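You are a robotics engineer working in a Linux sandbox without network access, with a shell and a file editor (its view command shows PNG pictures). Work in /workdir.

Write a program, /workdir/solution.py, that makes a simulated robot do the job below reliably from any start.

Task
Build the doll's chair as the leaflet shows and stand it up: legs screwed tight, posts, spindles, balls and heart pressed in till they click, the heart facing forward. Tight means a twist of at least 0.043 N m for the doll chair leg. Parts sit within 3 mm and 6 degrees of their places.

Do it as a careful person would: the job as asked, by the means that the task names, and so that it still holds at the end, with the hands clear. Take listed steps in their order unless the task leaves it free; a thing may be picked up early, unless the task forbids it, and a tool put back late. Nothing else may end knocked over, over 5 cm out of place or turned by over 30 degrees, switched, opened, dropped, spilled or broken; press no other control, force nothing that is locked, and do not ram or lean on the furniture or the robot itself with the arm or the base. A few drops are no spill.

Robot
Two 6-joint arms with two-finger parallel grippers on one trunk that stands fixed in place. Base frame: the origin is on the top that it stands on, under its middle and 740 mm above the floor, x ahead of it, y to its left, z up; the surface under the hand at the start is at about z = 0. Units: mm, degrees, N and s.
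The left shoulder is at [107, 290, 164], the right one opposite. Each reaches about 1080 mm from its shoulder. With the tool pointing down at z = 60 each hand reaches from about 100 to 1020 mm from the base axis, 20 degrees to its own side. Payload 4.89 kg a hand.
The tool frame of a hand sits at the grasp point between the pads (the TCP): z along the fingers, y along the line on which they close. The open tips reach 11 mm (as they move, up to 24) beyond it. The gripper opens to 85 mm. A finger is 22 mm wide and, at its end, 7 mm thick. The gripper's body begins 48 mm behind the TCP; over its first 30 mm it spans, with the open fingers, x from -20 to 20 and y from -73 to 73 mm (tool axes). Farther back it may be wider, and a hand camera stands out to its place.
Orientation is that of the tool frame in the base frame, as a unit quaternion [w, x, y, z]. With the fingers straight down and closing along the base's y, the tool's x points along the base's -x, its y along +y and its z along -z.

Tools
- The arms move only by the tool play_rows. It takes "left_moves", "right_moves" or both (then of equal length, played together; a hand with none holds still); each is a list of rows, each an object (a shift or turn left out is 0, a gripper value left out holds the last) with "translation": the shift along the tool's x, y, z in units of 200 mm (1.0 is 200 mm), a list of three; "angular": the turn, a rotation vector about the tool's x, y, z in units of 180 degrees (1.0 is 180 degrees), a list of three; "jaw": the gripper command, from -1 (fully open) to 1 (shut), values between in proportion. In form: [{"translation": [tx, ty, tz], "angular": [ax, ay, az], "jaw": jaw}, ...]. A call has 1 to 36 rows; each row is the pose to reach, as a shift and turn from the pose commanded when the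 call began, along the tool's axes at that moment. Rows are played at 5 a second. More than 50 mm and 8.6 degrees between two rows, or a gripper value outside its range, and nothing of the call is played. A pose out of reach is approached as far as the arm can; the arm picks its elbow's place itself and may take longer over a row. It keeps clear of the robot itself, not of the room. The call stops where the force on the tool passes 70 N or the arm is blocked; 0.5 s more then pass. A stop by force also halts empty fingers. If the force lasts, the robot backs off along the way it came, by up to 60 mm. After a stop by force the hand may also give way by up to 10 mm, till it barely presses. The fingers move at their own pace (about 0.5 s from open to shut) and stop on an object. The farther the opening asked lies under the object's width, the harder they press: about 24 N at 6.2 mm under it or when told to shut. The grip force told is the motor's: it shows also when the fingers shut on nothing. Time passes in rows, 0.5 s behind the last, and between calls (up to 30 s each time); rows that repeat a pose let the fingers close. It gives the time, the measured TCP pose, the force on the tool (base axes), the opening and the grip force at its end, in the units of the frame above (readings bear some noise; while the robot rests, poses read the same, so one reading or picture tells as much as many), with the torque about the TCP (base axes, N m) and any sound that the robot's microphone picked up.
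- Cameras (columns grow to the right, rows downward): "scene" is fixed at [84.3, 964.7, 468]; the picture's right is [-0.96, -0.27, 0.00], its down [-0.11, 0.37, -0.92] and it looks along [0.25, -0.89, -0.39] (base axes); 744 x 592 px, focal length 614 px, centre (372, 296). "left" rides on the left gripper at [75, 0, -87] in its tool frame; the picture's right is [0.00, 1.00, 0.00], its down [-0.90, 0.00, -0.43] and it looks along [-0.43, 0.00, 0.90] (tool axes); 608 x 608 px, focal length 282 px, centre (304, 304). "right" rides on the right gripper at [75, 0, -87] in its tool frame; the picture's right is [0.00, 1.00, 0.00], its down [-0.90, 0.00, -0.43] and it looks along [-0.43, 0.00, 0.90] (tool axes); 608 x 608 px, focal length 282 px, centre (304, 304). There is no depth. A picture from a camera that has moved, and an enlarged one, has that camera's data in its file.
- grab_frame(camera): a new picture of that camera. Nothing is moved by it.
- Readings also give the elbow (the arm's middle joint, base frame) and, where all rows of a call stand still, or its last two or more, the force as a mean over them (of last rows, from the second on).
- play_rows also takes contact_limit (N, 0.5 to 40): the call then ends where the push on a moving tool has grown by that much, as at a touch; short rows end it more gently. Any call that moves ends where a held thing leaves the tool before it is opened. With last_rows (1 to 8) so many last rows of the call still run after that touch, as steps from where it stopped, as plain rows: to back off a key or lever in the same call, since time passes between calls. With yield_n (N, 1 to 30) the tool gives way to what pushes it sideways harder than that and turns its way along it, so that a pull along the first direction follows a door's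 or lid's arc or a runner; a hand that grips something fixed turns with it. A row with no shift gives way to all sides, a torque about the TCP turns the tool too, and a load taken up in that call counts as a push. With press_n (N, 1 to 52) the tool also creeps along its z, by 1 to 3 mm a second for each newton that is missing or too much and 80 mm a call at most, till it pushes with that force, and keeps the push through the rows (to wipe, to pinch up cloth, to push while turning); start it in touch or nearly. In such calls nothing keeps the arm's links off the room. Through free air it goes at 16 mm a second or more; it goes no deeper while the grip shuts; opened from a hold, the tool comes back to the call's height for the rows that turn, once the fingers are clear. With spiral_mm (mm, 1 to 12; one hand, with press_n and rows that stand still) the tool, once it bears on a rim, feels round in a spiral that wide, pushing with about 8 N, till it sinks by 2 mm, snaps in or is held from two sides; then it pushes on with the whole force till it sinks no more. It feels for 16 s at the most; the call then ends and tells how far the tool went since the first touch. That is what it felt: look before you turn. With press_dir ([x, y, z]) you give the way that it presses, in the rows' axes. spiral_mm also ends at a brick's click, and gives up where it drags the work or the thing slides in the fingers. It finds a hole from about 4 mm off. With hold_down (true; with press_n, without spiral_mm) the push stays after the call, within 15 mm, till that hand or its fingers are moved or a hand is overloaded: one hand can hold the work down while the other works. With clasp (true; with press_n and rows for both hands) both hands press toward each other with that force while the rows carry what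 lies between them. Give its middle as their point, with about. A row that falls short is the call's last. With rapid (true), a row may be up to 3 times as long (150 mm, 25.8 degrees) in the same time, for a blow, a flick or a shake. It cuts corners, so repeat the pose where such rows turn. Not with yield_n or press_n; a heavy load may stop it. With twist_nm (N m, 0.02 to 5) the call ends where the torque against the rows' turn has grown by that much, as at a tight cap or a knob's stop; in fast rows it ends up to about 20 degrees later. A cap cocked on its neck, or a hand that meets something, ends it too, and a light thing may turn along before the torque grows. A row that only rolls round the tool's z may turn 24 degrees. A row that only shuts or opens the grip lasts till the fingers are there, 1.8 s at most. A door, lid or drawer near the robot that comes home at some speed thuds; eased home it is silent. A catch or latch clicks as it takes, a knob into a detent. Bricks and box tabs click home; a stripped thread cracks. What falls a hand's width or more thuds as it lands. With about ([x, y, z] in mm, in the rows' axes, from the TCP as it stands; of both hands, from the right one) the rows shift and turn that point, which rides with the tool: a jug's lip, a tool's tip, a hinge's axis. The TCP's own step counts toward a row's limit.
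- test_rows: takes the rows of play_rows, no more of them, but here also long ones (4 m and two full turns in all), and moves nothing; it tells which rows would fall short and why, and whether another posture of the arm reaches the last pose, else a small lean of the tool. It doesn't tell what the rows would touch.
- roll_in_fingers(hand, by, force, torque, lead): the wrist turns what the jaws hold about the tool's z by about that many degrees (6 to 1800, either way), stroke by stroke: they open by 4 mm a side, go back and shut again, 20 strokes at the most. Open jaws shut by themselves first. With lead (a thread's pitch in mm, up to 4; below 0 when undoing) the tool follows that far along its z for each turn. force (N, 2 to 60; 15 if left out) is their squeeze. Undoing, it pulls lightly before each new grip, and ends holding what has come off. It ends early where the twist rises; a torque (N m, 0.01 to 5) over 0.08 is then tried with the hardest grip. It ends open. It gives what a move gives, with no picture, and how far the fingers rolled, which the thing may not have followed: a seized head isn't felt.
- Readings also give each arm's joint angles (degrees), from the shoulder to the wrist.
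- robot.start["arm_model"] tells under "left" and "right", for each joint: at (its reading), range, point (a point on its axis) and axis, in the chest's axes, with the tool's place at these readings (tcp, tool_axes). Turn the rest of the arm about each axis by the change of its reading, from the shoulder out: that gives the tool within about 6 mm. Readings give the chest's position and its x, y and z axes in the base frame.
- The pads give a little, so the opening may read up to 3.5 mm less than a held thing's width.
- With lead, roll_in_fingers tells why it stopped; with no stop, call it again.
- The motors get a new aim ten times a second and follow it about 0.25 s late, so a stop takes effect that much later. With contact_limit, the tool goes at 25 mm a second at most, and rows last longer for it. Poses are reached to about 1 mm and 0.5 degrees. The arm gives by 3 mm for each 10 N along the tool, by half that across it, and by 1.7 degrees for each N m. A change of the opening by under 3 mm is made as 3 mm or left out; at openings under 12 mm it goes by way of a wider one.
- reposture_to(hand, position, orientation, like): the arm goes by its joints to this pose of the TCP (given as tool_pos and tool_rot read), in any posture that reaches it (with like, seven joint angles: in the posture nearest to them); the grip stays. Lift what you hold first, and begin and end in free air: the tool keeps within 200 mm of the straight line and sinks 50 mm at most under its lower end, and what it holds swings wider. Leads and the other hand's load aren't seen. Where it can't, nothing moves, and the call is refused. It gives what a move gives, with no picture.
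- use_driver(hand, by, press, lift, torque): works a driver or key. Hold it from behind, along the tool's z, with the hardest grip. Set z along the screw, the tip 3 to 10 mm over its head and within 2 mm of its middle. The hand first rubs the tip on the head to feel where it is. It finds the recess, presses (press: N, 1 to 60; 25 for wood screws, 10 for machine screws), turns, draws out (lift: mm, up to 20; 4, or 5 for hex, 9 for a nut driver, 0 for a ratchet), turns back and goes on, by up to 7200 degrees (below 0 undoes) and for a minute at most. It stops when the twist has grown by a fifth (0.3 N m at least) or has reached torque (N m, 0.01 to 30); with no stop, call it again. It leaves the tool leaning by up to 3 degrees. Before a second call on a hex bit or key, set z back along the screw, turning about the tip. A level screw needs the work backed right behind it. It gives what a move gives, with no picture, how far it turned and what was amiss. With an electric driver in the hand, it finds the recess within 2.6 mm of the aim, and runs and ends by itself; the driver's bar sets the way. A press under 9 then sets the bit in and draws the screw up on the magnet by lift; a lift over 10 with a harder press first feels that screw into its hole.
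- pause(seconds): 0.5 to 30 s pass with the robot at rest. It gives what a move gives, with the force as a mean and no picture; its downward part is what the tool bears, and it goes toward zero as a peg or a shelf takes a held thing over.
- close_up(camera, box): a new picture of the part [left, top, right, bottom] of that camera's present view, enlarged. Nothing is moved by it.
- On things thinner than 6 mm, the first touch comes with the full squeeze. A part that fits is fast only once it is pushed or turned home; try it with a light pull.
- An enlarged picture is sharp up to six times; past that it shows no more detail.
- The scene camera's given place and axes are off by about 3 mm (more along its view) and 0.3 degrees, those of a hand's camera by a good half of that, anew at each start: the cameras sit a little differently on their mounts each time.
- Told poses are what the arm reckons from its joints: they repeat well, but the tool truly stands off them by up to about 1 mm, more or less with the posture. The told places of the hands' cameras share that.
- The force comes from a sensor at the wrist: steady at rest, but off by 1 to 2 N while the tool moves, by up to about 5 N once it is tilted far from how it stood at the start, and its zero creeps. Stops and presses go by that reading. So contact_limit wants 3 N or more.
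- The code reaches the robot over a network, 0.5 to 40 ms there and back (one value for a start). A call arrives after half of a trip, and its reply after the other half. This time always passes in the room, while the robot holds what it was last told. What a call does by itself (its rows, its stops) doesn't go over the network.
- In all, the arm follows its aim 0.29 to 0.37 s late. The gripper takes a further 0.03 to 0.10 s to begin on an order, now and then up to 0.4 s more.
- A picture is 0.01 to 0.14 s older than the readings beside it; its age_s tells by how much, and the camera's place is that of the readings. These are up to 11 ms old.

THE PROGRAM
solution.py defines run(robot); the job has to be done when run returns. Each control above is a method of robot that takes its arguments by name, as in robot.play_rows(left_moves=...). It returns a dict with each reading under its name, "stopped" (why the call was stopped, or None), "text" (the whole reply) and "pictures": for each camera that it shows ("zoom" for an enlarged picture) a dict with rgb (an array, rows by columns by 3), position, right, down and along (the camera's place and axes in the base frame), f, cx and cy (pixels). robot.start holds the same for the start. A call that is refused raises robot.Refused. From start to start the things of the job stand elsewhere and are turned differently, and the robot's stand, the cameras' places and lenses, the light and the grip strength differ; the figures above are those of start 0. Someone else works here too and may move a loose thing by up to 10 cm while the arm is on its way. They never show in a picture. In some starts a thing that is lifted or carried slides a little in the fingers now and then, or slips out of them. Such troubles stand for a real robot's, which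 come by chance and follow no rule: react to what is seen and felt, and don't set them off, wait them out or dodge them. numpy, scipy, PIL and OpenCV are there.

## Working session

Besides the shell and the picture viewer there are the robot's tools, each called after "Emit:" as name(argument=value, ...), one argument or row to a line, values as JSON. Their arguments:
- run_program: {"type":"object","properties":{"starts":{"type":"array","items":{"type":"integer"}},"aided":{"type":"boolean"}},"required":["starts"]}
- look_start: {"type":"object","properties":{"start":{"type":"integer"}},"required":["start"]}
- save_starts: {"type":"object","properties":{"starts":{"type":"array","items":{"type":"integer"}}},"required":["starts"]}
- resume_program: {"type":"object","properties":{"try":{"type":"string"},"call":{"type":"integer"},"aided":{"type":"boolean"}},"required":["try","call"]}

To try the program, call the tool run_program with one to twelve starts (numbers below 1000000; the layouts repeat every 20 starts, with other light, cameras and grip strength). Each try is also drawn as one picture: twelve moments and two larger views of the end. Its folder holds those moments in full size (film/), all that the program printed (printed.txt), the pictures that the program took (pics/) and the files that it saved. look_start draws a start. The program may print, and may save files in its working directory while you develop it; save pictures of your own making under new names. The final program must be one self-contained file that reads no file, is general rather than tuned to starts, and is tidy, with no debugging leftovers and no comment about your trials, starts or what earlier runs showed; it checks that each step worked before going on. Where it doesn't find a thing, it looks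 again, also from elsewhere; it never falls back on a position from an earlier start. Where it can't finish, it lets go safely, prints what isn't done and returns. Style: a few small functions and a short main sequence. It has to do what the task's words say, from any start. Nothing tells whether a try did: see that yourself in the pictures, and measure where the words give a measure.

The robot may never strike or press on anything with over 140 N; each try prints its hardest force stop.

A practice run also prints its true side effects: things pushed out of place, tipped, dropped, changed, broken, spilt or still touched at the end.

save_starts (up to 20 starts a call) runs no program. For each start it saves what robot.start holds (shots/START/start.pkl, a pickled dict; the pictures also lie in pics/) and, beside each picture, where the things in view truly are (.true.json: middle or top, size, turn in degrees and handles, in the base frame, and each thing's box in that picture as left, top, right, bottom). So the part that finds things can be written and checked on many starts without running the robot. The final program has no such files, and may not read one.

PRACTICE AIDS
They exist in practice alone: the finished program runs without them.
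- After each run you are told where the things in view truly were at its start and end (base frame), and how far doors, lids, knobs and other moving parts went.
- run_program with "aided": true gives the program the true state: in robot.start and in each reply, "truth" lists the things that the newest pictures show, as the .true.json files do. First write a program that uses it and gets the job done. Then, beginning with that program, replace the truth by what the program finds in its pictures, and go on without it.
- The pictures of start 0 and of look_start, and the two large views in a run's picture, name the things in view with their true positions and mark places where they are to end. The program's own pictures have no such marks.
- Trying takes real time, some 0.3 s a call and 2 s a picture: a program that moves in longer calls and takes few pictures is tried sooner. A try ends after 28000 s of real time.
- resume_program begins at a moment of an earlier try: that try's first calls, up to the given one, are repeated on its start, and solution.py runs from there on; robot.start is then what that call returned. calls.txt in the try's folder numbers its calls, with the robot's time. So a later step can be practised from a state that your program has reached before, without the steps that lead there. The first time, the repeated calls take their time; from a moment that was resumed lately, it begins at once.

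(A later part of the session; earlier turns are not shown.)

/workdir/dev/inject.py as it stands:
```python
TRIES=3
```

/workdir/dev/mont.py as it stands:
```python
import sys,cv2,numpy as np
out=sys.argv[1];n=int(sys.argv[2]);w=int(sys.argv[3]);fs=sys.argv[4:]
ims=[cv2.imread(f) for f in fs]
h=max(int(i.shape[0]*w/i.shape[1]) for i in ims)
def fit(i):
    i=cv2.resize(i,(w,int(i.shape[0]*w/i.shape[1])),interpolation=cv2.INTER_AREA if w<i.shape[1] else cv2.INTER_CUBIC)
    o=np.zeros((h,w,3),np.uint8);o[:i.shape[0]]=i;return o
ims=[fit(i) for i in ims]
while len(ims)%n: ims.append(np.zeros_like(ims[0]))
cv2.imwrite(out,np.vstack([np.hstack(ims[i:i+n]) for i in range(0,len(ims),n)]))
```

```bash
cd /workdir && sed -n 291,600p src/g*.py; cat dev/footer.py; cat dev/inject_off.py
```

```text
def pick(shop):
    """Get the next part into a hand, in a grip in which it can be fitted."""
    parts = [part for part in shop.parts if part.kind is shop.next]
    if not any(merit > FAIR or part.upright for merit, _, part, *_ in grips(shop, parts, sum(LEANS, ()))):
        if not shop.next.small:
            return rescue(shop, parts)
        draw_out(shop, parts)
    choice = choose_grip(shop, parts)
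    return lift(take(shop, *choice), not shop.next.long and way_out(shop, *choice))


def sight_load(arm, least):
    """See how a part lies in the hand; a long one that is off has swung about the pads."""
    part, kind = arm.load, arm.load.kind
    reach, before = 26 if kind.long else 8, part.frame
    if unit(origin(inv(arm.hold) @ arm.lens.camera) - kind.middle)[2] < 0.4:  # seen from the side, it tells nothing
        return
    with suppress(Trouble):
        sight(arm, part, kind.foot, (*(reach - (reach - 2) * np.abs(arm.hold[1, :2])), 0), least)
        if kind.long:
            offset = origin(inv(part.frame) @ before)[0]
            part.frame = part.frame @ turn(Y, np.degrees(offset / kind.grip) * (abs(offset) > 2.5))
        arm.hold = inv(arm.tool) @ part.frame


def carry(shop, arm):
    """Bring a part over the chair. Gives its socket, turned as the part is."""
    kind = arm.load.kind
    for socket in ways_home(shop, arm, inv(arm.hold)):
        above = shop.seat.frame @ beside(socket, kind.aside, headroom(kind)) @ inv(arm.hold)
        if shop.use(arm).route(above, arm.opening):
            arm.travel(above)
            return socket
    raise Trouble(f"the {arm.name} hand cannot bring the {kind.name} to its place")


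def line_up(shop, arm, socket):
    """Feel and see exactly how a part and its hole lie. Gives its frame once it is home."""
    kind, seat = arm.load.kind, shop.seat
    if arm.sees(seat.frame, SEAT.probes):
        sight_chair(shop, arm)
    sight_load(arm, 0.3)
    feel_length(arm, seat.frame @ beside(socket, kind.spot or kind.aside, kind.peg))
    arm.ease(seat.frame @ beside(socket, kind.aside, kind.peg + 10) @ inv(arm.hold), rest=4)
    if not kind.bore:
        sight_chair(shop, arm)
    elif arm.sees(seat.frame, hole(kind, socket)):
        sight(arm, seat, [hole(kind, socket)], (8, 8, 0), 0.4)
    sight_load(arm, 0.15)
    return seat.frame @ socket


def feel_length(arm, spot):
    """Set a part on a known spot, to tell how far it sticks out of the hand."""
    arm.move(pose(42 * Z) @ spot @ inv(arm.hold), step=30)
    if not arm.touch(58):
        raise Trouble(f"the {arm.load.kind.name} did not meet the chair")
    arm.hold = inv(arm.tool) @ pose(origin(spot - arm.load.frame) * Z) @ arm.load.frame
    arm.shift(5 * Z, rest=0)


def feel_in(arm, home):
    """Try the hole and the spots round it till the part sinks in and meets the bottom."""
    part, kind = arm.load, arm.load.kind
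    mouth = origin(home) + kind.peg * Z
    above = pose((kind.peg + 2.5) * Z) @ home @ inv(arm.hold)
    arm.ease(above)
    arm.settle(above)
    start, miss = arm.here, at(mouth - origin(part.frame), 0)
    spots = sorted(lattice(span(4, 1), span(4, 1)), key=lambda spot: norm((spot - miss) @ home[:3, :2] * [0.7, 1]))
    for spot in spots[:30]:
        arm.settle(pose(spot) @ start)
        if arm.touch(kind.peg + 8) and origin(part.frame)[2] < mouth[2] - kind.entry:
            return
        arm.move(pose(spot) @ start, rest=0)
    raise Trouble(f"the {kind.name} did not find its hole")


def screw(shop, arm, home):
    """Turn a leg in, stroke by stroke, till it resists."""
    leg, side = arm.load, arm.chain.mirror[1, 1]
    arm.press(6)
    axis = at(origin(home), origin(leg.frame)[2])
    for stroke in range(9):
        arm.press(1)
        arm.release(12)
        upright = flat(axis + 100 * Z, heading(-arm.aim[:3, 0])) @ DOWN
        arm.move(upright, rest=0)
        arm.roll(-168 - side * arm.angles[5])
        arm.settle(pose(origin(upright), arm.aim[:3, :3]))
        arm.grasp(leg, 16)
        if arm.roll(168 - side * arm.angles[5], step=22 if stroke < 4 else 8, press_n=8, twist_nm=0.06):
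            for _ in range(int(min(170 - side * arm.angles[5], 40) / 8)):
                arm.roll(8, step=4, press_n=12)
                if arm.read("torque")[2] > 0.08:
                    return
    raise Trouble("the leg did not get tight")


def press_home(shop, arm, home):
    """Push a part in, harder and harder, till it clicks."""
    for force in (12, 17, 21, 26):
        arm.press(force)
        if shop.clicked:
            return
    raise Trouble(f"the {arm.load.kind.name} did not click")


def seat_rail(shop, arm, home):
    arm.press(12)
    if origin(arm.load.frame - home)[2] > 2:
        raise Trouble("the top rail did not go down")


def regrip(shop):
    """Take the part that is begun from above, and set it straight."""
    part = shop.begun
    home = part.frame = shop.seat.frame @ shop.to_do[0][1]
    choice, shop.begun = choose_grip(shop, [part]), None
    arm = take(shop, *choice)
    twist = 0 if part.kind.round else wrap(heading(home[:, 0]) - heading(part.frame[:, 0]), 180)
    arm.move(flat(at(origin(home), 0), twist) @ pose(-at(origin(part.frame), 0)) @ arm.here, step=3)
    shop.begun = part
    return arm, home


def begin(shop):
    """Set the next part into its hole. A hand that holds it aslant would tilt it by pressing, and grips anew."""
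    arm = next((arm for arm in shop.arms if arm.load), None) or pick(shop)
    home = line_up(shop, arm, carry(shop, arm))
    shop.clicked = False
    feel_in(arm, home)
    shop.begun = arm.load
    if arm.hold[2, 2] > -0.85:
        arm.let_go()
        return regrip(shop)
    return arm, home


def fit(shop):
    """Fit the next part of the plan, or go on with one that is begun."""
    arm, home = regrip(shop) if shop.begun else begin(shop)
    try:
        {LEG: screw, RAIL: seat_rail}.get(shop.next, press_home)(shop, arm, home)
        shop.parts.remove(shop.begun)
        shop.seat.fitted.append(shop.to_do[0])
        shop.begun = None
    finally:
        arm.press(1)
        arm.let_go()


# ---------------------------------------------------------------- standing the chair up

STANDS = lattice(range(170, 480, 25), range(-60, 380, 25))
IN_THE_AIR = pose(100 * Z)


def roll_way(arm, stand, grip):
    """The poses, last first, through which the hand turns the chair over; and that roll."""
    last = IN_THE_AIR @ stand @ grip
    angles = arm.chain.solve(last)
    roll = 180 * (1 if angles is None else np.sign(angles[5]) * arm.chain.mirror[1, 1])
    return [last @ turn(Z, -share * roll) for share in np.linspace(0, 1, 7)], roll


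def stand_room(shop, stand, grip, things):
    """The least clearance while the left hand takes the chair over, turns it and sets it down at a place."""
    arm = shop.left
    room = arm.room(arm.chain.solve(stand @ grip), things, 30)
    if room > 8:
        way, _ = roll_way(arm, stand, grip)
        chair = carried(inv(grip), shop.seat.bulk)
        rooms = [arm.room(arm.chain.solve(tool), things, 20, chair) for tool in way]
        rooms += [arm.room(arm.chain.solve(tool @ BACKED), things, 50) for tool in (way[-1], stand @ grip)]
        room = min(room, *rooms)
    return room


def giver_room(shop, leg_grip, stand, grip):
    """The least clearance while the right hand lifts the chair by a leg and hands it over."""
    arm, seat, taking = shop.right, shop.seat, roll_way(shop.left, stand, grip)[0][-1]
    stations = ((seat.frame, shop.things(seat)), (taking @ inv(grip), shop.left.bulk(shop.left.chain.solve(taking))))
    return min(arm.room(arm.chain.solve(pose(rise * Z) @ frame @ leg_grip), obstacles, 32)
               for (frame, obstacles), rise in product(stations, (0, 80)))


def can_finish(shop, stand, leans):
    """Whether the remaining parts can be taken and fitted with the chair at a place."""
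    trial = copy(shop)
    trial.seat = Part(SEAT, stand, list(shop.seat.fitted))
    trial.parts = [trial.seat] + [part for part in shop.parts if part is not shop.seat]
    for item in shop.to_do:
        option = next(grips(trial, trial.parts, leans), None)
        if option:
            trial.parts.remove(option[2])
        elif not trial.lacks(trial.next):
            return False
        trial.seat.fitted.append(item)
    return True


def choose_stand(shop):
    """Where the chair is to stand, its back toward the robot, and how the left and the right hand hold it."""
    above = [carried(IN_THE_AIR @ part.frame, part.bulk) for part in shop.parts if part.kind.grip]
    things, options = shop.things(shop.seat), []
    for place, yaw, grip in product(STANDS, range(50, 130, 10), EDGE_GRIPS[:2]):
        stand = flat(place, yaw) @ STANDING
        room = gap(carried(stand, shop.seat.bulk), np.vstack([things, *above]))
        room = min(room, stand_room(shop, stand, grip, things)) if room > 8 else 0
        if room > 8 and not any(np.allclose(stand @ grip, old, atol=(0.3, 0.3, 0.3, 40)) for old in shop.left.tried):
            effort = norm(origin(stand - shop.seat.frame)[:2]) + abs(yaw - 90)
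            options.append((min(room, 25) - effort / 25, stand, grip))
    options = sorted(options, key=lambda option: -option[0])[:60]
    for leans, (_, stand, grip) in product([*accumulate(LEANS), None], options):
        rooms = [giver_room(shop, leg_grip, stand, grip) for leg_grip in LEG_GRIPS[:4]]
        if max(rooms) > 0 and (leans is None or can_finish(shop, stand, leans)):
            return stand, grip, LEG_GRIPS[np.argmax(np.minimum(rooms, 20))]
    raise Trouble("there is no room to stand the chair")


def lift_by_leg(shop, arm, grip):
    seat = shop.seat
    arm.travel(pose(80 * Z) @ seat.frame @ grip, opening=32)
    sight_chair(shop, arm)
    arm.move(pose(50 * Z) @ seat.frame @ grip, rest=0)
    arm.ease(seat.frame @ grip)
    arm.grasp(seat, LEG.girth[0])
    arm.shift(30 * Z, step=5, rest=0)


def stand_up(shop):
    """The right hand lifts the chair by a leg; the left one takes it by the edge, turns it over and sets it down."""
    giver, taker = shop.right, shop.left
    if shop.seat.upright:
        return
    if shop.seat.frame[2, 2] > -0.7:
        put_back(shop, rescue(shop, [shop.seat]))
    stand, grip, leg_grip = choose_stand(shop)
    taker.tried.append(stand @ grip)
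    way, roll = roll_way(taker, stand, grip)
    shop.use(taker).fold(taker.chain.solve(way[-1])[0])
    lift_by_leg(shop, giver, leg_grip)
    giver.travel(way[-1] @ inv(grip) @ leg_grip)
    taker.travel(way[-1] @ BACKED, opening=60)
    shop.seat.frame = way[-1] @ inv(grip)
    hand_over(giver, taker, grip)
    taker.hold, taker.source = inv(grip), stand
    taker.roll(roll, step=8)
    taker.move(pose(16 * Z) @ stand @ grip, step=20)
    if not taker.shift(-28 * Z, step=2, rest=0, contact_limit=4):
        raise Trouble("the chair did not meet the table")
    taker.let_go(25)
    shop.seat.frame = stand



# ======== dev logging
np.set_printoptions(precision=1,suppress=True,linewidth=200)
import time,pickle,sys,os
_D={'n':0,'truth':None,'shop':None,'t0':time.time(),'pic':0}
def _log(*a): print(f"[{_D['n']}|{_D['shop'].state['clock'] if _D['shop'] else 0:.0f}]",*a,file=open("log.txt","a"))
class _Robot:
    def __init__(s,r): s.r=r; s.start=r.start; s.Refused=r.Refused
    def __getattr__(s,name):
        def f(**k):
            r=getattr(s.r,name)(**k); _D['n']+=1
            if r.get('truth') is not None: _D['truth']=r['truth']
            if name=='close_up':
                z=r['pictures']['zoom']; pickle.dump({**{a:b for a,b in z.items() if a!='rgb'},'truth':r.get('truth'),'hand':k['camera']},open(f"z{_D['n']:04d}.pkl",'wb'))
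                cv2.imwrite(f"z{_D['n']:04d}.png",z['rgb'][:,:,::-1])
            if name in('play_rows','reposture_to'):
                h='left' if 'left_moves' in k or k.get('hand')=='left' else 'right'
                extra=[l for l in r['text'].split('\n') if l and not l.startswith(('left_','right_','chest','clock','left joints','right joints'))]
                fr=sys._getframe(1); names=[]
                while fr and len(names)<6: names.append(fr.f_code.co_name); fr=fr.f_back
                names=[n for n in names if n not in('call','play','g','move','shift')][:2]
                _D['f'].write(f"[{_D['n']}|{r['clock']}] {h[0]} {'<'.join(names)} { {a:b for a,b in k.items() if 'moves' not in a and a!='press_dir'} or ''} p={r[h+'_tool_pos']} q6={r[h+'_joint angles'][6]} F={r[h+'_ft_force']} T={r[h+'_torque']} w={r[h+'_grip_width']} g={r[h+'_grasp_force']} {' | '.join(extra)} {_inhand(r,h)}\n"); _D['f'].flush()
                if 'heard' in r['text'] or 'left the' in r['text']: _log('   ',names,[e for e in extra if 'heard' in e or 'left the' in e])
            return r
        return f
def _near(kind,frame):
    T=[t for t in _D['truth'] or [] if kind.name.split()[-1] in t['name'] and ('holder' in t['name'])==('holder' in kind.name)]
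    if not T: return ''
    top={'leg':110,'post':142,'spindle':138,'top rail':28,'ball':26,'heart':38,'seat':0}.get(kind.name,20)
    c=apply(frame,top/2*Z); t=min(T,key=lambda t:norm(t['centre']-c))
    return f"err={c-t['centre']} dyaw={0 if kind.round else wrap(heading(frame[:,0])-t['yaw'],180):.1f} tilt={t['tilt']}"
def _wrap(name,after):
    f=globals()[name]
    def g(*a,**k):
        t=time.time(); r=f(*a,**k); after(r,time.time()-t,*a,**k); return r
    globals()[name]=g
def _refined(r,dt,picture,outlines,frame,reach,*a,**k):
    _D['fit']=(r[1],origin(inv(frame)@r[0]),rotvec(inv(frame)@r[0]),r[0])
    if sys._getframe(2).f_code.co_name not in('sight','find_seat','upside_down'): return
    if sys._getframe(2).f_code.co_name=='upside_down': _log(f' underside {r[1]:.2f}')
    im=picture.rgb[:,:,::-1].copy()
    for o in outlines:
        for p in picture.project(picture.rim(apply(r[0],o),60)[0]): cv2.circle(im,tuple(np.rint(p).clip(-999,2000).astype(int).tolist()),1,(0,255,0),-1)
    cv2.imwrite(f"o{_D['n']:04d}.jpg",im); pickle.dump((picture.camera,outlines,frame,reach,r),open(f"o{_D['n']:04d}.pkl",'wb'))
_wrap('refine',_refined)
_sight=sight
def sight(arm,part,outlines,*a,**k):
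    r=None; kind=part.kind
    try: r=_sight(arm,part,outlines,*a,**k); return r
    finally: _log(' sight',sys._getframe(1).f_code.co_name.replace('sight_waiting',sys._getframe(2).f_code.co_name).replace('sight_',''),arm.name[0],kind.name,'NONE' if r is None else '',f"s={_D['fit'][0]:.2f} d={_D['fit'][1]} r={_D['fit'][2]} at {origin(_D['fit'][3])}",_near(kind,_D['fit'][3]))
def _inhand(r,h):
    a=getattr(_D['shop'],h)
    if not a.load or not r.get('truth'): return ''
    tool=pose(r[h+'_tool_pos'],Rotation.from_quat(np.roll(r[h+'_tool_rot'],-1)).as_matrix())
    return 'held '+_near(a.load.kind,tool@a.hold)
def _surveyed(r,dt,shop,*a,**k):
    _log(f'survey {dt:.0f}s',len(shop.clutter),'; '.join(f"{p.kind.name[:4]} {origin(p.frame)[:2].round().astype(int)}" for p in shop.parts))
    pickle.dump((shop.clutter,[(p.kind.name,p.frame) for p in shop.parts]),open(f"survey{_D['n']}.pkl",'wb'))
_wrap('survey',_surveyed)
_wrap('calibrate',lambda r,dt,shop,arm:_log('calibrated',arm.name,np.round(origin(arm.correction),2).tolist(),np.round(rotvec(arm.correction),2).tolist()))
_wrap('least_squares',lambda r,dt,*a:_log('misfit',round(np.abs(r.fun[:-6]).max(),2),round(r.fun[:-6].std(),2)))
_wrap('choose_grip',lambda r,dt,*a,**k:_log(f'grip {dt:.0f}s',r[0].name,r[1].kind.name,origin(r[1].frame),f'lean {np.degrees(np.arccos(-r[3][2,2])):.0f}'))
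_wrap('choose_stand',lambda r,dt,*a:_log(f'stand {dt:.0f}s',origin(r[0]),round(heading(r[0][:,0])),r[1][1,0]))
_wrap('take',lambda r,dt,shop,arm,part,f,g:g[2,2]>-.7 and _log('hold',arm.name,origin(f),f[:3,2],'grip',origin(g),g[:3,2]))
_wrap('pass_on',lambda r,dt,*a:_log('passed to',r.name,'at',origin(r.load.frame),'source',origin(r.source)))
_wrap('confirm',lambda r,dt,shop,p:p.frame[2,2]<.99 and _log(' lying',p.kind.name,origin(p.frame),np.round(p.frame[:3,2],2).tolist(),_near(p.kind,p.frame)))
_feel=feel_in
def feel_in(arm,home,*a,**k):
    n=_D['n']; r=_feel(arm,home,*a,**k); _log(f" in after {(_D['n']-n)} calls, off",origin(inv(home)@arm.load.frame)); return r
def _save(r,dt,shop,*a,**k):
    _log('DONE',len(shop.seat.fitted),f"real {time.time()-_D['t0']:.0f}s")
    pickle.dump(dict(parts=[(p.kind.name,p.frame) for p in shop.parts],n=len(shop.seat.fitted),clutter=shop.clutter,earlier=[(p.n,p.camera) for p in shop.earlier],arms=[(a.aim,a.correction) for a in shop.arms]),open(f"state{_D['n']:04d}.pkl",'wb'))
_wrap('fit',_save); _wrap('stand_up',_save)
_zoom=Arm.zoom
def _z(s,box):
    p=_zoom(s,box); p.n=f"z{_D['n']:04d}"; return p
Arm.zoom=_z
def _pic(n,cam):
    n=os.path.join(os.path.dirname(RESUME),n); d=pickle.load(open(n+'.pkl','rb')); d['rgb']=cv2.imread(n+'.png')[:,:,::-1]
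    p=Picture(d,np.eye(4)); p.camera=cam; p.n=n; return p
_Shop=Shop
def Shop(robot):
    s=_D['shop']=_Shop(robot); return s
_print=print
def print(*a,**k):
    _print(*a,**k)
    if not k: _log('!!',*a)
_run=run
RESUME=None
def run(robot):
    _D['f']=open('moves.txt','w')
    if RESUME:
        d=pickle.load(open(RESUME,'rb')); K={k.name:k for k in [*globals().values(),*HOLDERS] if isinstance(k,Kind)}
        def prepare(shop):
            for n,f in d['parts']:
                if n=='seat': shop.seat.frame=f; shop.parts.append(shop.seat)
                else: shop.parts.append(Part(K[n],f))
            shop.holders={p.kind:origin(p.frame) for p in shop.parts if p.kind.slots}; shop.seat.fitted=PLAN[:d['n']]; shop.clutter=np.vstack([UNSEEN,d['clutter']]); shop.earlier=[_pic(*e) for e in d.get('earlier',[])]
            for a,(aim,c) in zip(shop.arms,d['arms']): a.aim,a.correction=aim if norm(rotvec(inv(aim)@a.tool))<1.5 else a.tool,c
        globals()['prepare']=prepare
        if d['n']>4 or dict(d['parts'])['seat'][2,2]>0:
            sv=survey; globals()['survey']=lambda shop,anywhere=False: anywhere and sv(shop,True)
    if os.path.exists('/workdir/dev/inject.py'): exec(open('/workdir/dev/inject.py').read(),globals())
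    _run(_Robot(robot))
_wrap('fit_profile',lambda r,dt,p,k,f,steps:k.long and len(steps)<5000 and _log(f' profile {r[0]:.2f}'))
# dev only: open the fingers part of the way through a carry
TRIES=4
_drops={2:0.7,11:0.5}
_travel=Arm.travel
def _t(s,target,opening=None):
    n=len(s.shop.seat.fitted)
    if s.load and s.load.kind is s.shop.next and n in _drops:
        way=[s.chain.tool(a) for a in s.route(target,s.opening)]
        s.play(way[:max(1,int(len(way)*_drops.pop(n)))]); _log('DROP at',origin(s.load.frame)); s.release(); raise Trouble('test drop')
    _travel(s,target,opening)
Arm.travel=_t
```

```bash
cd /workdir && cat dev/rep.py && ls runs | tail -12 && ls runs/028_start77/state* && cat dev/sh dev/mv
```

```text
def rep(f,a,b,n=1):
    import glob
    f=glob.glob(f'/workdir/src/{f}_*.py')[0] if len(f)==1 else f
    s=open(f).read(); assert s.count(a)>=1,(f,a); assert n==0 or s.count(a)==n,(s.count(a),a); open(f,'w').write(s.replace(a,b))
def fn(f,name,new):
    """replace a def (top-level or method) by new text"""
    import glob,re
    f=glob.glob(f'/workdir/src/{f}_*.py')[0]; s=open(f).read()
    m=re.search(r'^( *)def '+name+r'\(.*?\n(?=\n*(?:\Z|(?!\1 )(?!\n)))',s,re.S|re.M); assert m,name
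    new=new.strip('\n')
    open(f,'w').write(s[:m.start()]+(new+'\n'+s[m.end():] if new else s[m.end():].lstrip('\n')))
043_start77
044_start77
045_start77
046_start77
047_start211
047_start213
047_start214
047_start216
047_start217
047_start218
048_start211
049_start217
runs/028_start77/state0106.pkl
runs/028_start77/state0166.pkl
runs/028_start77/state0225.pkl
runs/028_start77/state0283.pkl
runs/028_start77/state0338.pkl
runs/028_start77/state0361.pkl
runs/028_start77/state0383.pkl
runs/028_start77/state0405.pkl
runs/028_start77/state0427.pkl
runs/028_start77/state0449.pkl
runs/028_start77/state0472.pkl
runs/028_start77/state0495.pkl
runs/028_start77/state0518.pkl
runs/028_start77/state0542.pkl
runs/028_start77/state0564.pkl
runs/028_start77/state0587.pkl
#!/bin/bash
# short log
grep -v 'confirm . [a-z ]* \(NONE\| s=0.[0-3]\)\|sight chair\|heard: snap\|sight \(approach\|take\|load\|line_up\|confirm\) . [a-z ]*  s=0.[3-9].*err=\[ *-\?[01]\.[0-9]* *-\?[01]\.[0-9]* *-\?[01]\.[0-9 ]*\] dyaw=-\?[01]\.[0-9] tilt=\([01]\|179\|180\)$' /workdir/runs/$1/log.txt | sed -E 's/ r=\[[^]]*\]//; s/ +/ /g; s/dyaw=0.0 //' | cut -c1-${2:-170} | awk '/ grip .*lean 0$| in after [0-9] calls|DONE/{ if(/DONE/) printf "%s D%s ", $1,$3; next} {print}' | head -${3:-40}; echo
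#!/bin/bash
# mv run from to
awk -v a=$2 -v b=$3 -F'[[|]' '$2>=a && $2<=b' /workdir/runs/$1*/moves.txt | sed -E "s/stopped in row.*(held)/STOP held/; s/stopped in row.*/STOP/; s/\{'(contact_limit|press_n)': /{/; s/, /,/g; s/ +/ /g" | cut -c1-200
```

```bash
cd /workdir && sed 's/^_drops=.*/_drops={11:0.55,12:0.6}/; s/^TRIES=4/TRIES=5/' dev/inject_off.py > dev/inject.py && dev/mk runs/028_start77/state0518.pkl
```

```text
1866 solution.py
```

Emit:
resume_program(
  try="028_start77",
  call=518,
  aided=true,
)

```text
start 77: the program ran to its end; ended at 1443 s after 254 calls; force stops 0; side effects: none; picture: runs/050_start77/film.png
truly, at the start (base frame, mm): doll chair seat middle [359.0, 68.0, 9.0], turned 92.0 degrees; chair top rail middle [167.0, 38.0, 14.0], turned -155.0 degrees; doll chair leg middle [163.0, 279.0, 65.0], turned -77.0 degrees; doll chair leg middle [176.0, 221.0, 65.0], turned -77.0 degrees; doll chair leg middle [222.0, 293.0, 65.0], turned -77.0 degrees; doll chair leg middle [235.0, 234.0, 65.0], turned -77.0 degrees; chair back post middle [399.0, -113.0, 81.0], turned 114.0 degrees; chair back post middle [436.0, -195.0, 81.0], turned 114.0 degrees; chair spindle middle [417.0, -154.0, 79.0], turned 114.0 degrees; chair spindle middle [344.0, -113.0, 79.0], turned 114.0 degrees; chair spindle middle [363.0, -154.0, 79.0], turned 114.0 degrees; chair spindle middle [381.0, -195.0, 79.0], turned 114.0 degrees; chair spindle middle [399.0, -236.0, 79.0], turned 114.0 degrees; chair ball finial middle [202.0, 369.0, 13.0], turned -97.0 degrees; chair ball finial middle [470.0, -7.0, 13.0], turned -52.0 degrees; wooden heart middle [369.0, 176.0, 19.0], turned -157.0 degrees
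truly, at the end (base frame, mm): doll chair seat middle [323.0, 15.0, 109.0], turned 49.0 degrees; chair top rail middle [281.0, 52.0, 252.0], turned -132.0 degrees; doll chair leg middle [336.0, 76.0, 55.0], turned -130.0 degrees; doll chair leg middle [322.0, -58.0, 55.0], turned -131.0 degrees; doll chair leg middle [264.0, -6.0, 55.0], turned -116.0 degrees; chair back post middle [240.0, 4.0, 179.0], turned 50.0 degrees; chair back post middle [323.0, 99.0, 179.0], turned 50.0 degrees; chair spindle middle [253.0, 20.0, 177.0], turned 140.0 degrees; chair spindle middle [309.0, 83.0, 177.0], turned -146.0 degrees; chair spindle middle [295.0, 67.0, 177.0], turned -160.0 degrees; chair spindle middle [281.0, 52.0, 177.0], turned -160.0 degrees; chair spindle middle [267.0, 36.0, 177.0], turned -160.0 degrees; chair ball finial middle [239.0, 5.0, 271.0], turned 37.0 degrees; chair ball finial middle [323.0, 99.0, 271.0], turned -56.0 degrees; wooden heart middle [281.0, 52.0, 277.0], turned -131.0 degrees
Trouble: test drop.
Trouble: the ball is not where it was.
The chair is built.
```

```bash
cd /workdir && dev/sh 050_start77 170 70
```

```text
[2|939] D12 [10|955] DROP at [362.5 32.8 232. ]
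[11|955] ['release', '_t'] ['heard: thud']
[11|956] !! Trouble: test drop.
[64|1072] sight confirm l ball s=0.60 d=[0. 0.1 0. ] at [360.8 29.4 121.2] err=[-0.3 -0.2 0.3] tilt=67
[64|1072] lying ball [360.8 29.4 121.2] [-0.78, 0.49, 0.39] err=[-0.3 -0.2 0.3] tilt=67
[67|1077] survey 135s 310 seat [322 14]; leg [195 259]; spin [ 394 -164]; knob [456 271]; ball [202 369]; ball [361 29]; hear [369 176]
[70|1092] sight approach r ball NONE s=0.08 d=[-5.1 3. 0. ] at [202.2 363.1 0. ] err=[-60.8 -77.9 5. ] tilt=79
[70|1092] !! Trouble: the ball is not where it was.
[98|1154] sight confirm l ball s=0.49 d=[-0.1 0.2 -0.3] at [274. 447.5 5.5] err=[ 0.2 -0.2 -0. ] tilt=79
[98|1154] lying ball [274. 447.5 5.5] [-0.83, -0.52, 0.19] err=[ 0.2 -0.2 -0. ] tilt=79
[119|1199] sight confirm r ball s=0.62 d=[-0. -0.1 -0.1] at [361.6 28.8 121.2] err=[ 0.4 -0.8 0.3] tilt=67
[119|1199] lying ball [361.6 28.8 121.2] [-0.78, 0.49, 0.39] err=[ 0.4 -0.8 0.3] tilt=67
[122|1204] survey 112s 343 seat [322 14]; leg [195 259]; spin [ 396 -164]; knob [456 271]; ball [274 448]; ball [362 29]; hear [370 176]
[122|1204] grip 0s right ball [274. 447.5 5.5] lean 60
[125|1218] sight approach r ball s=0.51 d=[-0.1 0.3 -0.3] at [274.4 447.4 5.5] err=[ 0.6 -0.3 -0. ] tilt=79
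[129|1226] hold right [274. 447.5 5.5] [-0.8 -0.5 0.2] grip [-15.9 0. 26.2] [ 0.9 0. -0.5]
[137|1244] sight line_up r seat s=0.69 d=[2.5 0. 0. ] at [323.8 16.3 109. ] err=[1.8 2.3 0. ] dyaw=0.7 tilt=0
[156|1272] D13 [158|1279] sight approach r ball s=0.43 d=[-0.2 -1.1 -0.5] at [362.6 29.5 121.2] err=[ 0.4 -0.2 0.3] tilt=67
[162|1287] hold right [361.6 28.8 121.2] [-0.8 0.5 0.4] grip [-18.5 0. 18. ] [ 1. 0. -0.1]
[171|1311] sight confirm l ball s=0.55 d=[ 0.3 -0.7 0.7] at [ 233.5 -128.6 2.6] err=[ 0.3 0.7 -0.3] tilt=66
[172|1311] sight confirm l ball s=0.43 d=[-0. 0.1 -0.1] at [ 234.4 -129.3 5.5] err=[ 0.6 0.5 -0. ] tilt=66
[172|1311] lying ball [ 234.4 -129.3 5.5] [-0.83, 0.52, 0.19] err=[ 0.6 0.5 -0. ] tilt=66
[172|1311] grip 0s left ball [ 234.4 -129.3 5.5] lean 48
[174|1320] sight approach l ball s=0.22 d=[0.1 2. 0.5] at [ 232.9 -130.7 5.5] err=[-1. -0.9 -0. ] tilt=66
[178|1327] hold left [ 234.4 -129.3 5.5] [-0.8 0.5 0.2] grip [-15.1 0. 30.6] [ 0.7 0. -0.7]
[187|1347] sight line_up l seat s=0.64 d=[0.7 0.3 0. ] at [323.5 17.2 109. ] err=[1.5 2.2 0. ] dyaw=0.4 tilt=0
[211|1376] in after 24 calls, off [-1.8 0.8 2.3]
[223|1393] D14 [233|1411] sight load l heart s=0.59 d=[-2.2 0.6 -0. ] at [267.2 38.5 327. ] err=[2. 1.5 4. ] dyaw=-0.4 tilt=1
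[247|1434] D15 [250|1437] sight check_chair l top rail s=0.68 d=[-0.2 -0.1 0. ] at [280.5 51.9 238. ] err=[-0.5 -0.1 0. ] dyaw=0.4 tilt=0
[251|1437] sight check_chair l ball s=0.69 d=[0.3 0.1 0. ] at [238.8 5.2 258. ] err=[-0.2 0.2 0. ] tilt=0
[252|1437] sight check_chair l ball s=0.77 d=[-0.2 -0.1 0. ] at [322.3 98.9 258. ] err=[-0.7 -0.1 0. ] tilt=0
[253|1437] sight check_chair l heart s=0.58 d=[-0.1 -0.1 0. ] at [280.6 51.9 258. ] err=[-0.4 -0.1 0. ] dyaw=-0.6 tilt=0
[253|1437] !! The chair is built.
```

```bash
cd /workdir && sed 's/^_drops=.*/_drops={11:0.45}/; s/^TRIES=4/TRIES=4/' dev/inject_off.py > dev/inject.py && dev/mk runs/028_start77/state0495.pkl
```

```text
1866 solution.py
```

Emit:
resume_program(
  try="028_start77",
  call=495,
  aided=true,
)

```text
start 77: the program ran to its end; ended at 2460 s after 716 calls; force stops 0; side effects: none; picture: runs/051_start77/film.png
truly, at the start (base frame, mm): doll chair seat middle [359.0, 68.0, 9.0], turned 92.0 degrees; chair top rail middle [167.0, 38.0, 14.0], turned -155.0 degrees; doll chair leg middle [163.0, 279.0, 65.0], turned -77.0 degrees; doll chair leg middle [176.0, 221.0, 65.0], turned -77.0 degrees; doll chair leg middle [222.0, 293.0, 65.0], turned -77.0 degrees; doll chair leg middle [235.0, 234.0, 65.0], turned -77.0 degrees; chair back post middle [399.0, -113.0, 81.0], turned 114.0 degrees; chair back post middle [436.0, -195.0, 81.0], turned 114.0 degrees; chair spindle middle [417.0, -154.0, 79.0], turned 114.0 degrees; chair spindle middle [344.0, -113.0, 79.0], turned 114.0 degrees; chair spindle middle [363.0, -154.0, 79.0], turned 114.0 degrees; chair spindle middle [381.0, -195.0, 79.0], turned 114.0 degrees; chair spindle middle [399.0, -236.0, 79.0],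 turned 114.0 degrees; chair ball finial middle [202.0, 369.0, 13.0], turned -97.0 degrees; chair ball finial middle [470.0, -7.0, 13.0], turned -52.0 degrees; wooden heart middle [369.0, 176.0, 19.0], turned -157.0 degrees
truly, at the end (base frame, mm): doll chair seat middle [324.0, 14.0, 109.0], turned 50.0 degrees; chair top rail middle [282.0, 50.0, 252.0], turned -130.0 degrees; doll chair leg middle [336.0, 75.0, 55.0], turned -129.0 degrees; doll chair leg middle [325.0, -59.0, 55.0], turned -130.0 degrees; doll chair leg middle [265.0, -9.0, 55.0], turned -115.0 degrees; chair back post middle [241.0, 1.0, 179.0], turned 51.0 degrees; chair back post middle [322.0, 98.0, 179.0], turned 52.0 degrees; chair spindle middle [254.0, 17.0, 177.0], turned 141.0 degrees; chair spindle middle [309.0, 82.0, 177.0], turned -144.0 degrees; chair spindle middle [295.0, 65.0, 177.0], turned -158.0 degrees; chair spindle middle [282.0, 49.0, 177.0], turned -159.0 degrees; chair spindle middle [268.0, 33.0, 177.0], turned -159.0 degrees; chair ball finial middle [241.0, 2.0, 271.0], turned -168.0 degrees; chair ball finial middle [62.0, -242.0, 8.0], turned 11.0 degrees; wooden heart middle [369.0, 176.0, 19.0], turned -157.0 degrees
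Trouble: test drop.
Trouble: the fingers missed the ball.
Trouble: the ball did not find its hole.
Trouble: the ball slipped out of the fingers.
Trouble: the ball is not where it was.
Trouble: no ball is to be seen.
Trouble: no hand can get at the next part.
Stopped: 4 tries in a row failed. Not done: ball, heart.
```

```bash
cd /workdir && dev/sh 051_start77 170 70
```

```text
[2|902] D11 [10|917] DROP at [168.3 39.9 226.9]
[11|917] ['release', '_t'] ['heard: thud']
[11|918] !! Trouble: test drop.
[38|978] underside 0.02
[48|1002] survey 112s 355 seat [322 14]; leg [195 259]; spin [ 394 -164]; knob [456 271]; top [168 40]; ball [470 -7]; ball [203 368]; hear [370 176]
[74|1063] D12 [80|1074] !! Trouble: the fingers missed the ball.
[113|1152] sight confirm r ball s=0.67 d=[-0.1 -2.3 0. ] at [443.9 77.7 0. ] err=[-0.1 0.7 0. ] tilt=169
[114|1152] sight confirm r ball s=0.66 d=[0.1 0.1 0. ] at [444. 77.7 0. ] err=[0. 0.7 0. ] tilt=169
[117|1156] survey 88s 277 seat [322 14]; leg [197 259]; spin [ 394 -164]; knob [456 271]; ball [202 369]; ball [444 78]; hear [370 175]
[119|1163] sight approach r ball s=0.34 d=[-3. 0.8 0. ] at [446.2 79.9 0. ] err=[2.2 2.9 0. ] tilt=169
[127|1178] sight load r ball NONE s=0.24 d=[-1.4 -1.4 0. ] at [248. 8.3 317.9] err=[-2. -4.7 0.9] tilt=167
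[133|1189] sight load r ball s=0.32 d=[-1. -1.3 0. ] at [247.1 9.2 275.4] err=[-1.9 -4.9 0.4] tilt=167
[230|1298] !! Trouble: the ball did not find its hole.
[268|1390] sight confirm r ball s=0.70 d=[ 2.2 -1.9 0. ] at [444.2 76.1 0. ] err=[0.2 1.1 0. ] tilt=169
[269|1390] sight confirm r ball s=0.66 d=[-0.2 -0. 0. ] at [444. 76.1 0. ] err=[0. 1.1 0. ] tilt=169
[272|1394] survey 94s 315 seat [322 15]; leg [195 259]; spin [ 394 -164]; knob [456 271]; ball [202 369]; ball [444 76]; hear [369 176]
[296|1440] D13 [298|1446] sight approach r ball s=0.36 d=[-3. 0.1 0. ] at [447. 76. 0.] err=[3. 1. 0.] tilt=169
[306|1460] sight load r ball NONE s=0.26 d=[-1.2 -0.4 -0. ] at [329.2 105.6 316.7] err=[-2.7 -4.4 0.7] tilt=169
[312|1471] sight load r ball s=0.21 d=[-1.9 0.7 -0. ] at [328.3 107.1 275.6] err=[-3.6 -3.9 0.6] tilt=169
[313|1473] !! Trouble: the ball slipped out of the fingers.
[386|1621] lying ball [257.6 296.4 23.2] [-0.28, 0.88, 0.39] err=[ -28.1 43.8 -271.7] tilt=177
[389|1626] survey 179s 322 seat [324 14]; leg [195 259]; spin [ 394 -164]; knob [456 271]; ball [258 296]; hear [369 176]
[392|1639] sight approach l ball NONE s=0.08 d=[-1.3 2.6 -3.1] at [256.1 292.4 23.2] err=[ 11.5 301.7 -242.7] tilt=0
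[392|1639] !! Trouble: the ball is not where it was.
[486|1854] ['travel', '_t'] ['heard: thud', 'stopped in row 13 (right hand): the held thing left the tool; the commanded pose is now the measured one']
[669|2354] !! Trouble: no ball is to be seen.
[712|2449] lying ball [ 93. 470. 5.5] [0.92, -0.34, 0.19] err=[-136.1 463.6 -263. ] tilt=0
[715|2454] survey 101s 306 seat [324 15]; leg [197 259]; spin [ 394 -164]; knob [456 271]; ball [ 93 470]; hear [369 176]
[715|2454] !! Trouble: no hand can get at the next part.
[715|2454] !! Stopped: 4 tries in a row failed. Not done: ball, heart.
```

```bash
cd /workdir && python3 dev/mont.py dev/m.jpg 3 1300 runs/051_start77/z0113.png runs/051_start77/z0114.png runs/051_start77/z0119.png runs/051_start77/z0127.png runs/051_start77/z0298.png runs/051_start77/z0312.png && dev/mv 051 75 81; dev/mv 051 299 316
```

```text
[75|1067.2] l travel<_t p=[472.3,-6.0,95.2] q6=137.9 F=[0.0,-0.9,-0.1] T=[0.14,0.01,0.0] w=32.3 g=0.0 
[77|1068.3] l close_on<take p=[470.2,-7.3,88.8] q6=138.1 F=[0.2,-1.0,0.1] T=[0.15,0.03,0.0] w=32.3 g=0.0 
[78|1071.5] l ease<close_on {6} p=[470.7,-7.7,34.7] q6=138.1 F=[-0.3,-0.9,0.0] T=[0.13,-0.03,-0.01] w=32.3 g=0.1 
[79|1072.6] l grasp<close_on p=[470.7,-7.7,34.7] q6=138.1 F=[-0.2,-1.3,0.0] T=[0.18,-0.02,-0.01] w=0.0 g=25.8 
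[80|1073.6] l grasp<close_on p=[470.7,-7.7,34.6] q6=138.1 F=[-0.4,-1.0,0.1] T=[0.15,-0.05,0.0] w=34.0 g=0.0 
[81|1079.4] l travel<_t p=[-16.5,258.0,485.8] q6=153.1 F=[-0.3,-1.2,-1.7] T=[0.19,-0.05,-0.02] w=34.0 g=0.0 
[299|1447.5] r close_on<take p=[447.3,76.7,88.6] q6=-140.2 F=[0.4,0.0,-1.1] T=[-0.02,0.06,0.02] w=31.6 g=0.1 
[300|1450.8] r ease<close_on {6} p=[446.4,75.7,34.2] q6=-140.2 F=[0.6,0.6,-1.2] T=[-0.08,0.09,0.01] w=31.6 g=0.0 
[301|1451.8] r grasp<close_on p=[446.4,75.7,34.3] q6=-140.2 F=[0.4,0.7,-0.5] T=[-0.1,0.06,0.02] w=16.7 g=35.4 
[302|1453.2] r lift<pick p=[446.3,75.7,59.4] q6=-140.2 F=[0.5,0.6,-1.5] T=[-0.09,0.07,0.0] w=16.7 g=34.5 held err=[2.9 1. 0.1] dyaw=0.0 tilt=169
[303|1454.3] r lift<pick p=[444.3,76.3,59.2] q6=-140.0 F=[0.5,0.9,-1.2] T=[-0.12,0.07,0.0] w=16.7 g=34.2 held err=[ 2.9 0.5 -0.1] dyaw=0.0 tilt=169
[304|1460.3] r travel<_t p=[330.1,107.3,351.0] q6=0.4 F=[0.9,0.5,-1.3] T=[-0.07,0.14,0.01] w=16.7 g=35.5 held err=[-2.3 -3.3 0.7] dyaw=0.0 tilt=169
[307|1463.3] r feel_length<line_up p=[331.1,108.2,343.1] q6=0.4 F=[0.8,0.4,-0.8] T=[-0.06,0.12,0.01] w=16.7 g=34.9 held err=[-2.3 -3.4 0.8] dyaw=0.0 tilt=169
[308|1468.6] r touch<feel_length {3} p=[330.9,108.0,300.1] q6=0.4 F=[0.9,0.2,-0.1] T=[-0.01,0.15,0.01] w=16.7 g=35.1 STOP held err=[-2.5 -3.6 0.8] dyaw=0.0 tilt=169
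[309|1469.5] r feel_length<line_up p=[331.2,108.1,305.3] q6=0.4 F=[1.3,0.6,-1.1] T=[-0.07,0.2,0.01] w=16.7 g=35.0 held err=[-2.2 -3.5 1.2] dyaw=0.0 tilt=169
[310|1471.1] r ease<line_up {6} p=[330.5,108.7,309.7] q6=0.5 F=[0.7,0.5,-1.1] T=[-0.07,0.1,0.0] w=16.7 g=34.9 held err=[-1.9 -2.9 0.6] dyaw=0.0 tilt=169
[313|1473.1] r ease<feel_in {6} p=[325.6,102.0,304.9] q6=0.4 F=[0.7,0.3,-0.9] T=[-0.1,0.1,0.0] w=7.5 g=34.8 STOP held err=[-4.5 -4.7 7.8] dyaw=0.0 tilt=176
[314|1476.8] r travel<_t p=[281.6,-160.1,429.2] q6=26.0 F=[0.9,0.7,-1.1] T=[-0.1,0.16,0.01] w=7.5 g=34.3 
```

View /workdir/dev/m.jpg

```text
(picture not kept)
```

```bash
cd /workdir && grep -l tell_stance dev/t*.py; cat dev/lib.py; f=$(grep -l tell_stance dev/t*.py | tail -1); cat $f; sed -n 1,200p dev/kin.py | head -120
```

```text
import glob,sys,pickle,time
sys.path.insert(0,'/workdir/dev')
import u
exec(''.join(open(f).read() for f in sorted(glob.glob('/workdir/src/*.py'))))
np.set_printoptions(precision=2,suppress=True,linewidth=200)
def P(f): 
    d=u.load(f); p=Picture(d,np.eye(4)); p.d=d; return p
# kinematic-only rehearsal:  kin.py plain|drop seeds...
from t17 import *
import lib,json
G=lib.__dict__
def setpose(a,T):
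    q=a.chain.solve(T)
    if q is None: raise Trouble(f'IK {sys._getframe(2).f_code.co_name}<{sys._getframe(3).f_code.co_name}')
    s=a.shop.state; s[a.name+'_joint angles']=np.insert(q,2,0); s[a.name+'_tool_pos']=origin(T); s[a.name+'_tool_rot']=np.roll(Rotation.from_matrix(T[:3,:3]).as_quat(),1); a.aim=T
    if a.load: a.load.frame=T@a.hold
def play(a,poses,opening=None,**k):
    setpose(a,poses[-1])
    if opening is not None: a.shop.state[a.name+'_grip_width']=opening
    return 'contact_limit' in k and k['contact_limit']<5
def grasp(a,part,w):
    a.shop.state[a.name+'_grip_width']=w; a.load,a.hold,a.source=part,inv(a.tool)@part.frame,part.frame
def touch(a,d):
    setpose(a,a.source@inv(a.hold) if a.load else pose(-15.5*Z)@a.aim); return True
Arm.play,Arm.grasp,Arm.touch=play,grasp,touch; Arm.press=lambda *a:0
for n in 'sight_waiting sight_chair upside_down screw press_home seat_rail'.split(): G[n]=lambda *a:None
G['line_up']=lambda shop,arm,socket: shop.seat.frame@socket
G['feel_in']=lambda arm,home:setpose(arm,home@inv(arm.hold))
def confirm(shop,part):
    k=part.kind; part.frame=flat(at(origin(part.frame),0),heading(part.frame[:,2])-heading(k.fallen[0][:,2]))@k.fallen[0]
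    view_from_above(shop,at(apply(part.frame,k.middle),0),330); shop.note+='d'
G['confirm']=confirm
def tour(shop):
    n=0
    for arm in (shop.right,shop.left):
        for place in LOOKOUTS[0][arm.name]:
            with suppress(Trouble): shop.use(arm).travel(pose(at(place,430))@DOWN); n+=1
    if n<4: shop.note+=f'(tour{n})'
def make(seed):
    i=seed%20; shop=world(i); rng=np.random.default_rng(seed); shop.note=''
    for p in shop.parts: p.frame=pose([*rng.normal(0,2,2),0])@p.frame
    f=[f for f in sorted(glob.glob('/workdir/runs/*/survey*.pkl')) if int(f.split('/')[-2][9:])%20==i and int(f.split('/')[-2][:3])>=25]
    if f:
        c,parts=pickle.load(open(f[-1],'rb')); shop.parts+=[Part(HOLDERS[2],fr) for n,fr in parts if n=='knob holder']; shop.clutter=apart(np.vstack([UNSEEN,c[c[:,3]<6]]),shop.known)
    for a in shop.arms: setpose(a,a.chain.tool(PARKED))
    return shop,rng
def drop(shop,rng):
    part=[p for p in shop.parts if p.kind is shop.next][0]; k=part.kind; a=origin(part.frame); b=origin(shop.seat.frame@shop.to_do[0][1])
    while True:
        c=at(a+(b-a)*rng.uniform(0,1)**2+rng.normal(0,55,3),0); lying=k.fallen[0]
        f=flat(c,rng.uniform(0,360))@pose(-at(apply(lying,k.middle),0))@lying
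        if gap(carried(f,k.bulk),shop.things(part))>0 and 110<c[0]<520: part.frame=f; return part
if __name__=='__main__':
  mode=sys.argv[1]
  for seed in range(*map(int,sys.argv[2:])):
    shop,rng=make(seed); t0=time.time(); part=None
    try:
        if mode=='plain':
            while shop.to_do:
                if len(shop.seat.fitted)==4: tour(shop); stand_up(shop)
                if shop.lacks(shop.next): shop.seat.fitted.append(shop.to_do[0])
                else: fit(shop)
            view_from_above(shop, apply(shop.seat.frame, RAIL_PLACE), 150)
            for a in shop.arms: a.park()
        else:
            n=rng.choice([3,3,5,10,10,11,13,14]) if mode=='drop' else 4
            if n>4:
                fn=f'/tmp/stand{seed%20}.pkl'; shop.seat.fitted=PLAN[:4]; shop.parts=[p for p in shop.parts if p.kind is not LEG]
                if not os.path.exists(fn): pickle.dump(choose_stand(shop)[0],open(fn,'wb'))
                shop.seat.frame=pickle.load(open(fn,'rb'))
            shop.seat.fitted=PLAN[:n]
            for p in list(shop.parts):
                if p.kind.grip and sum(q.kind is p.kind for q in shop.parts)>sum(k is p.kind for k,_ in shop.to_do): shop.parts.remove(p)
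            if n==4:
                part=shop.seat; c=origin(part.frame)
                while True:
                    j=rng.integers(4); part.frame=flat(at(c+rng.normal(0,45,3),0),rng.uniform(0,360))@SEAT.fallen[j]
                    if gap(carried(part.frame,part.bulk),shop.things(part))>0: break
                shop.note+=str(j); tour(shop); put_back(shop,rescue(shop,[part]))
            else:
                part=drop(shop,rng); shop.note+=f'{part.kind.name} {apply(part.frame,part.kind.middle)[:2].round()} rel{apply(inv(shop.seat.frame)@part.frame,part.kind.middle)[:2].round()} '; tour(shop); fit(shop)
        print(seed,f'ok {time.time()-t0:.0f}s',shop.note,flush=True)
    except Trouble as e: print(seed,f'FAIL {time.time()-t0:.0f}s',len(shop.seat.fitted),shop.note,e,flush=True)
```

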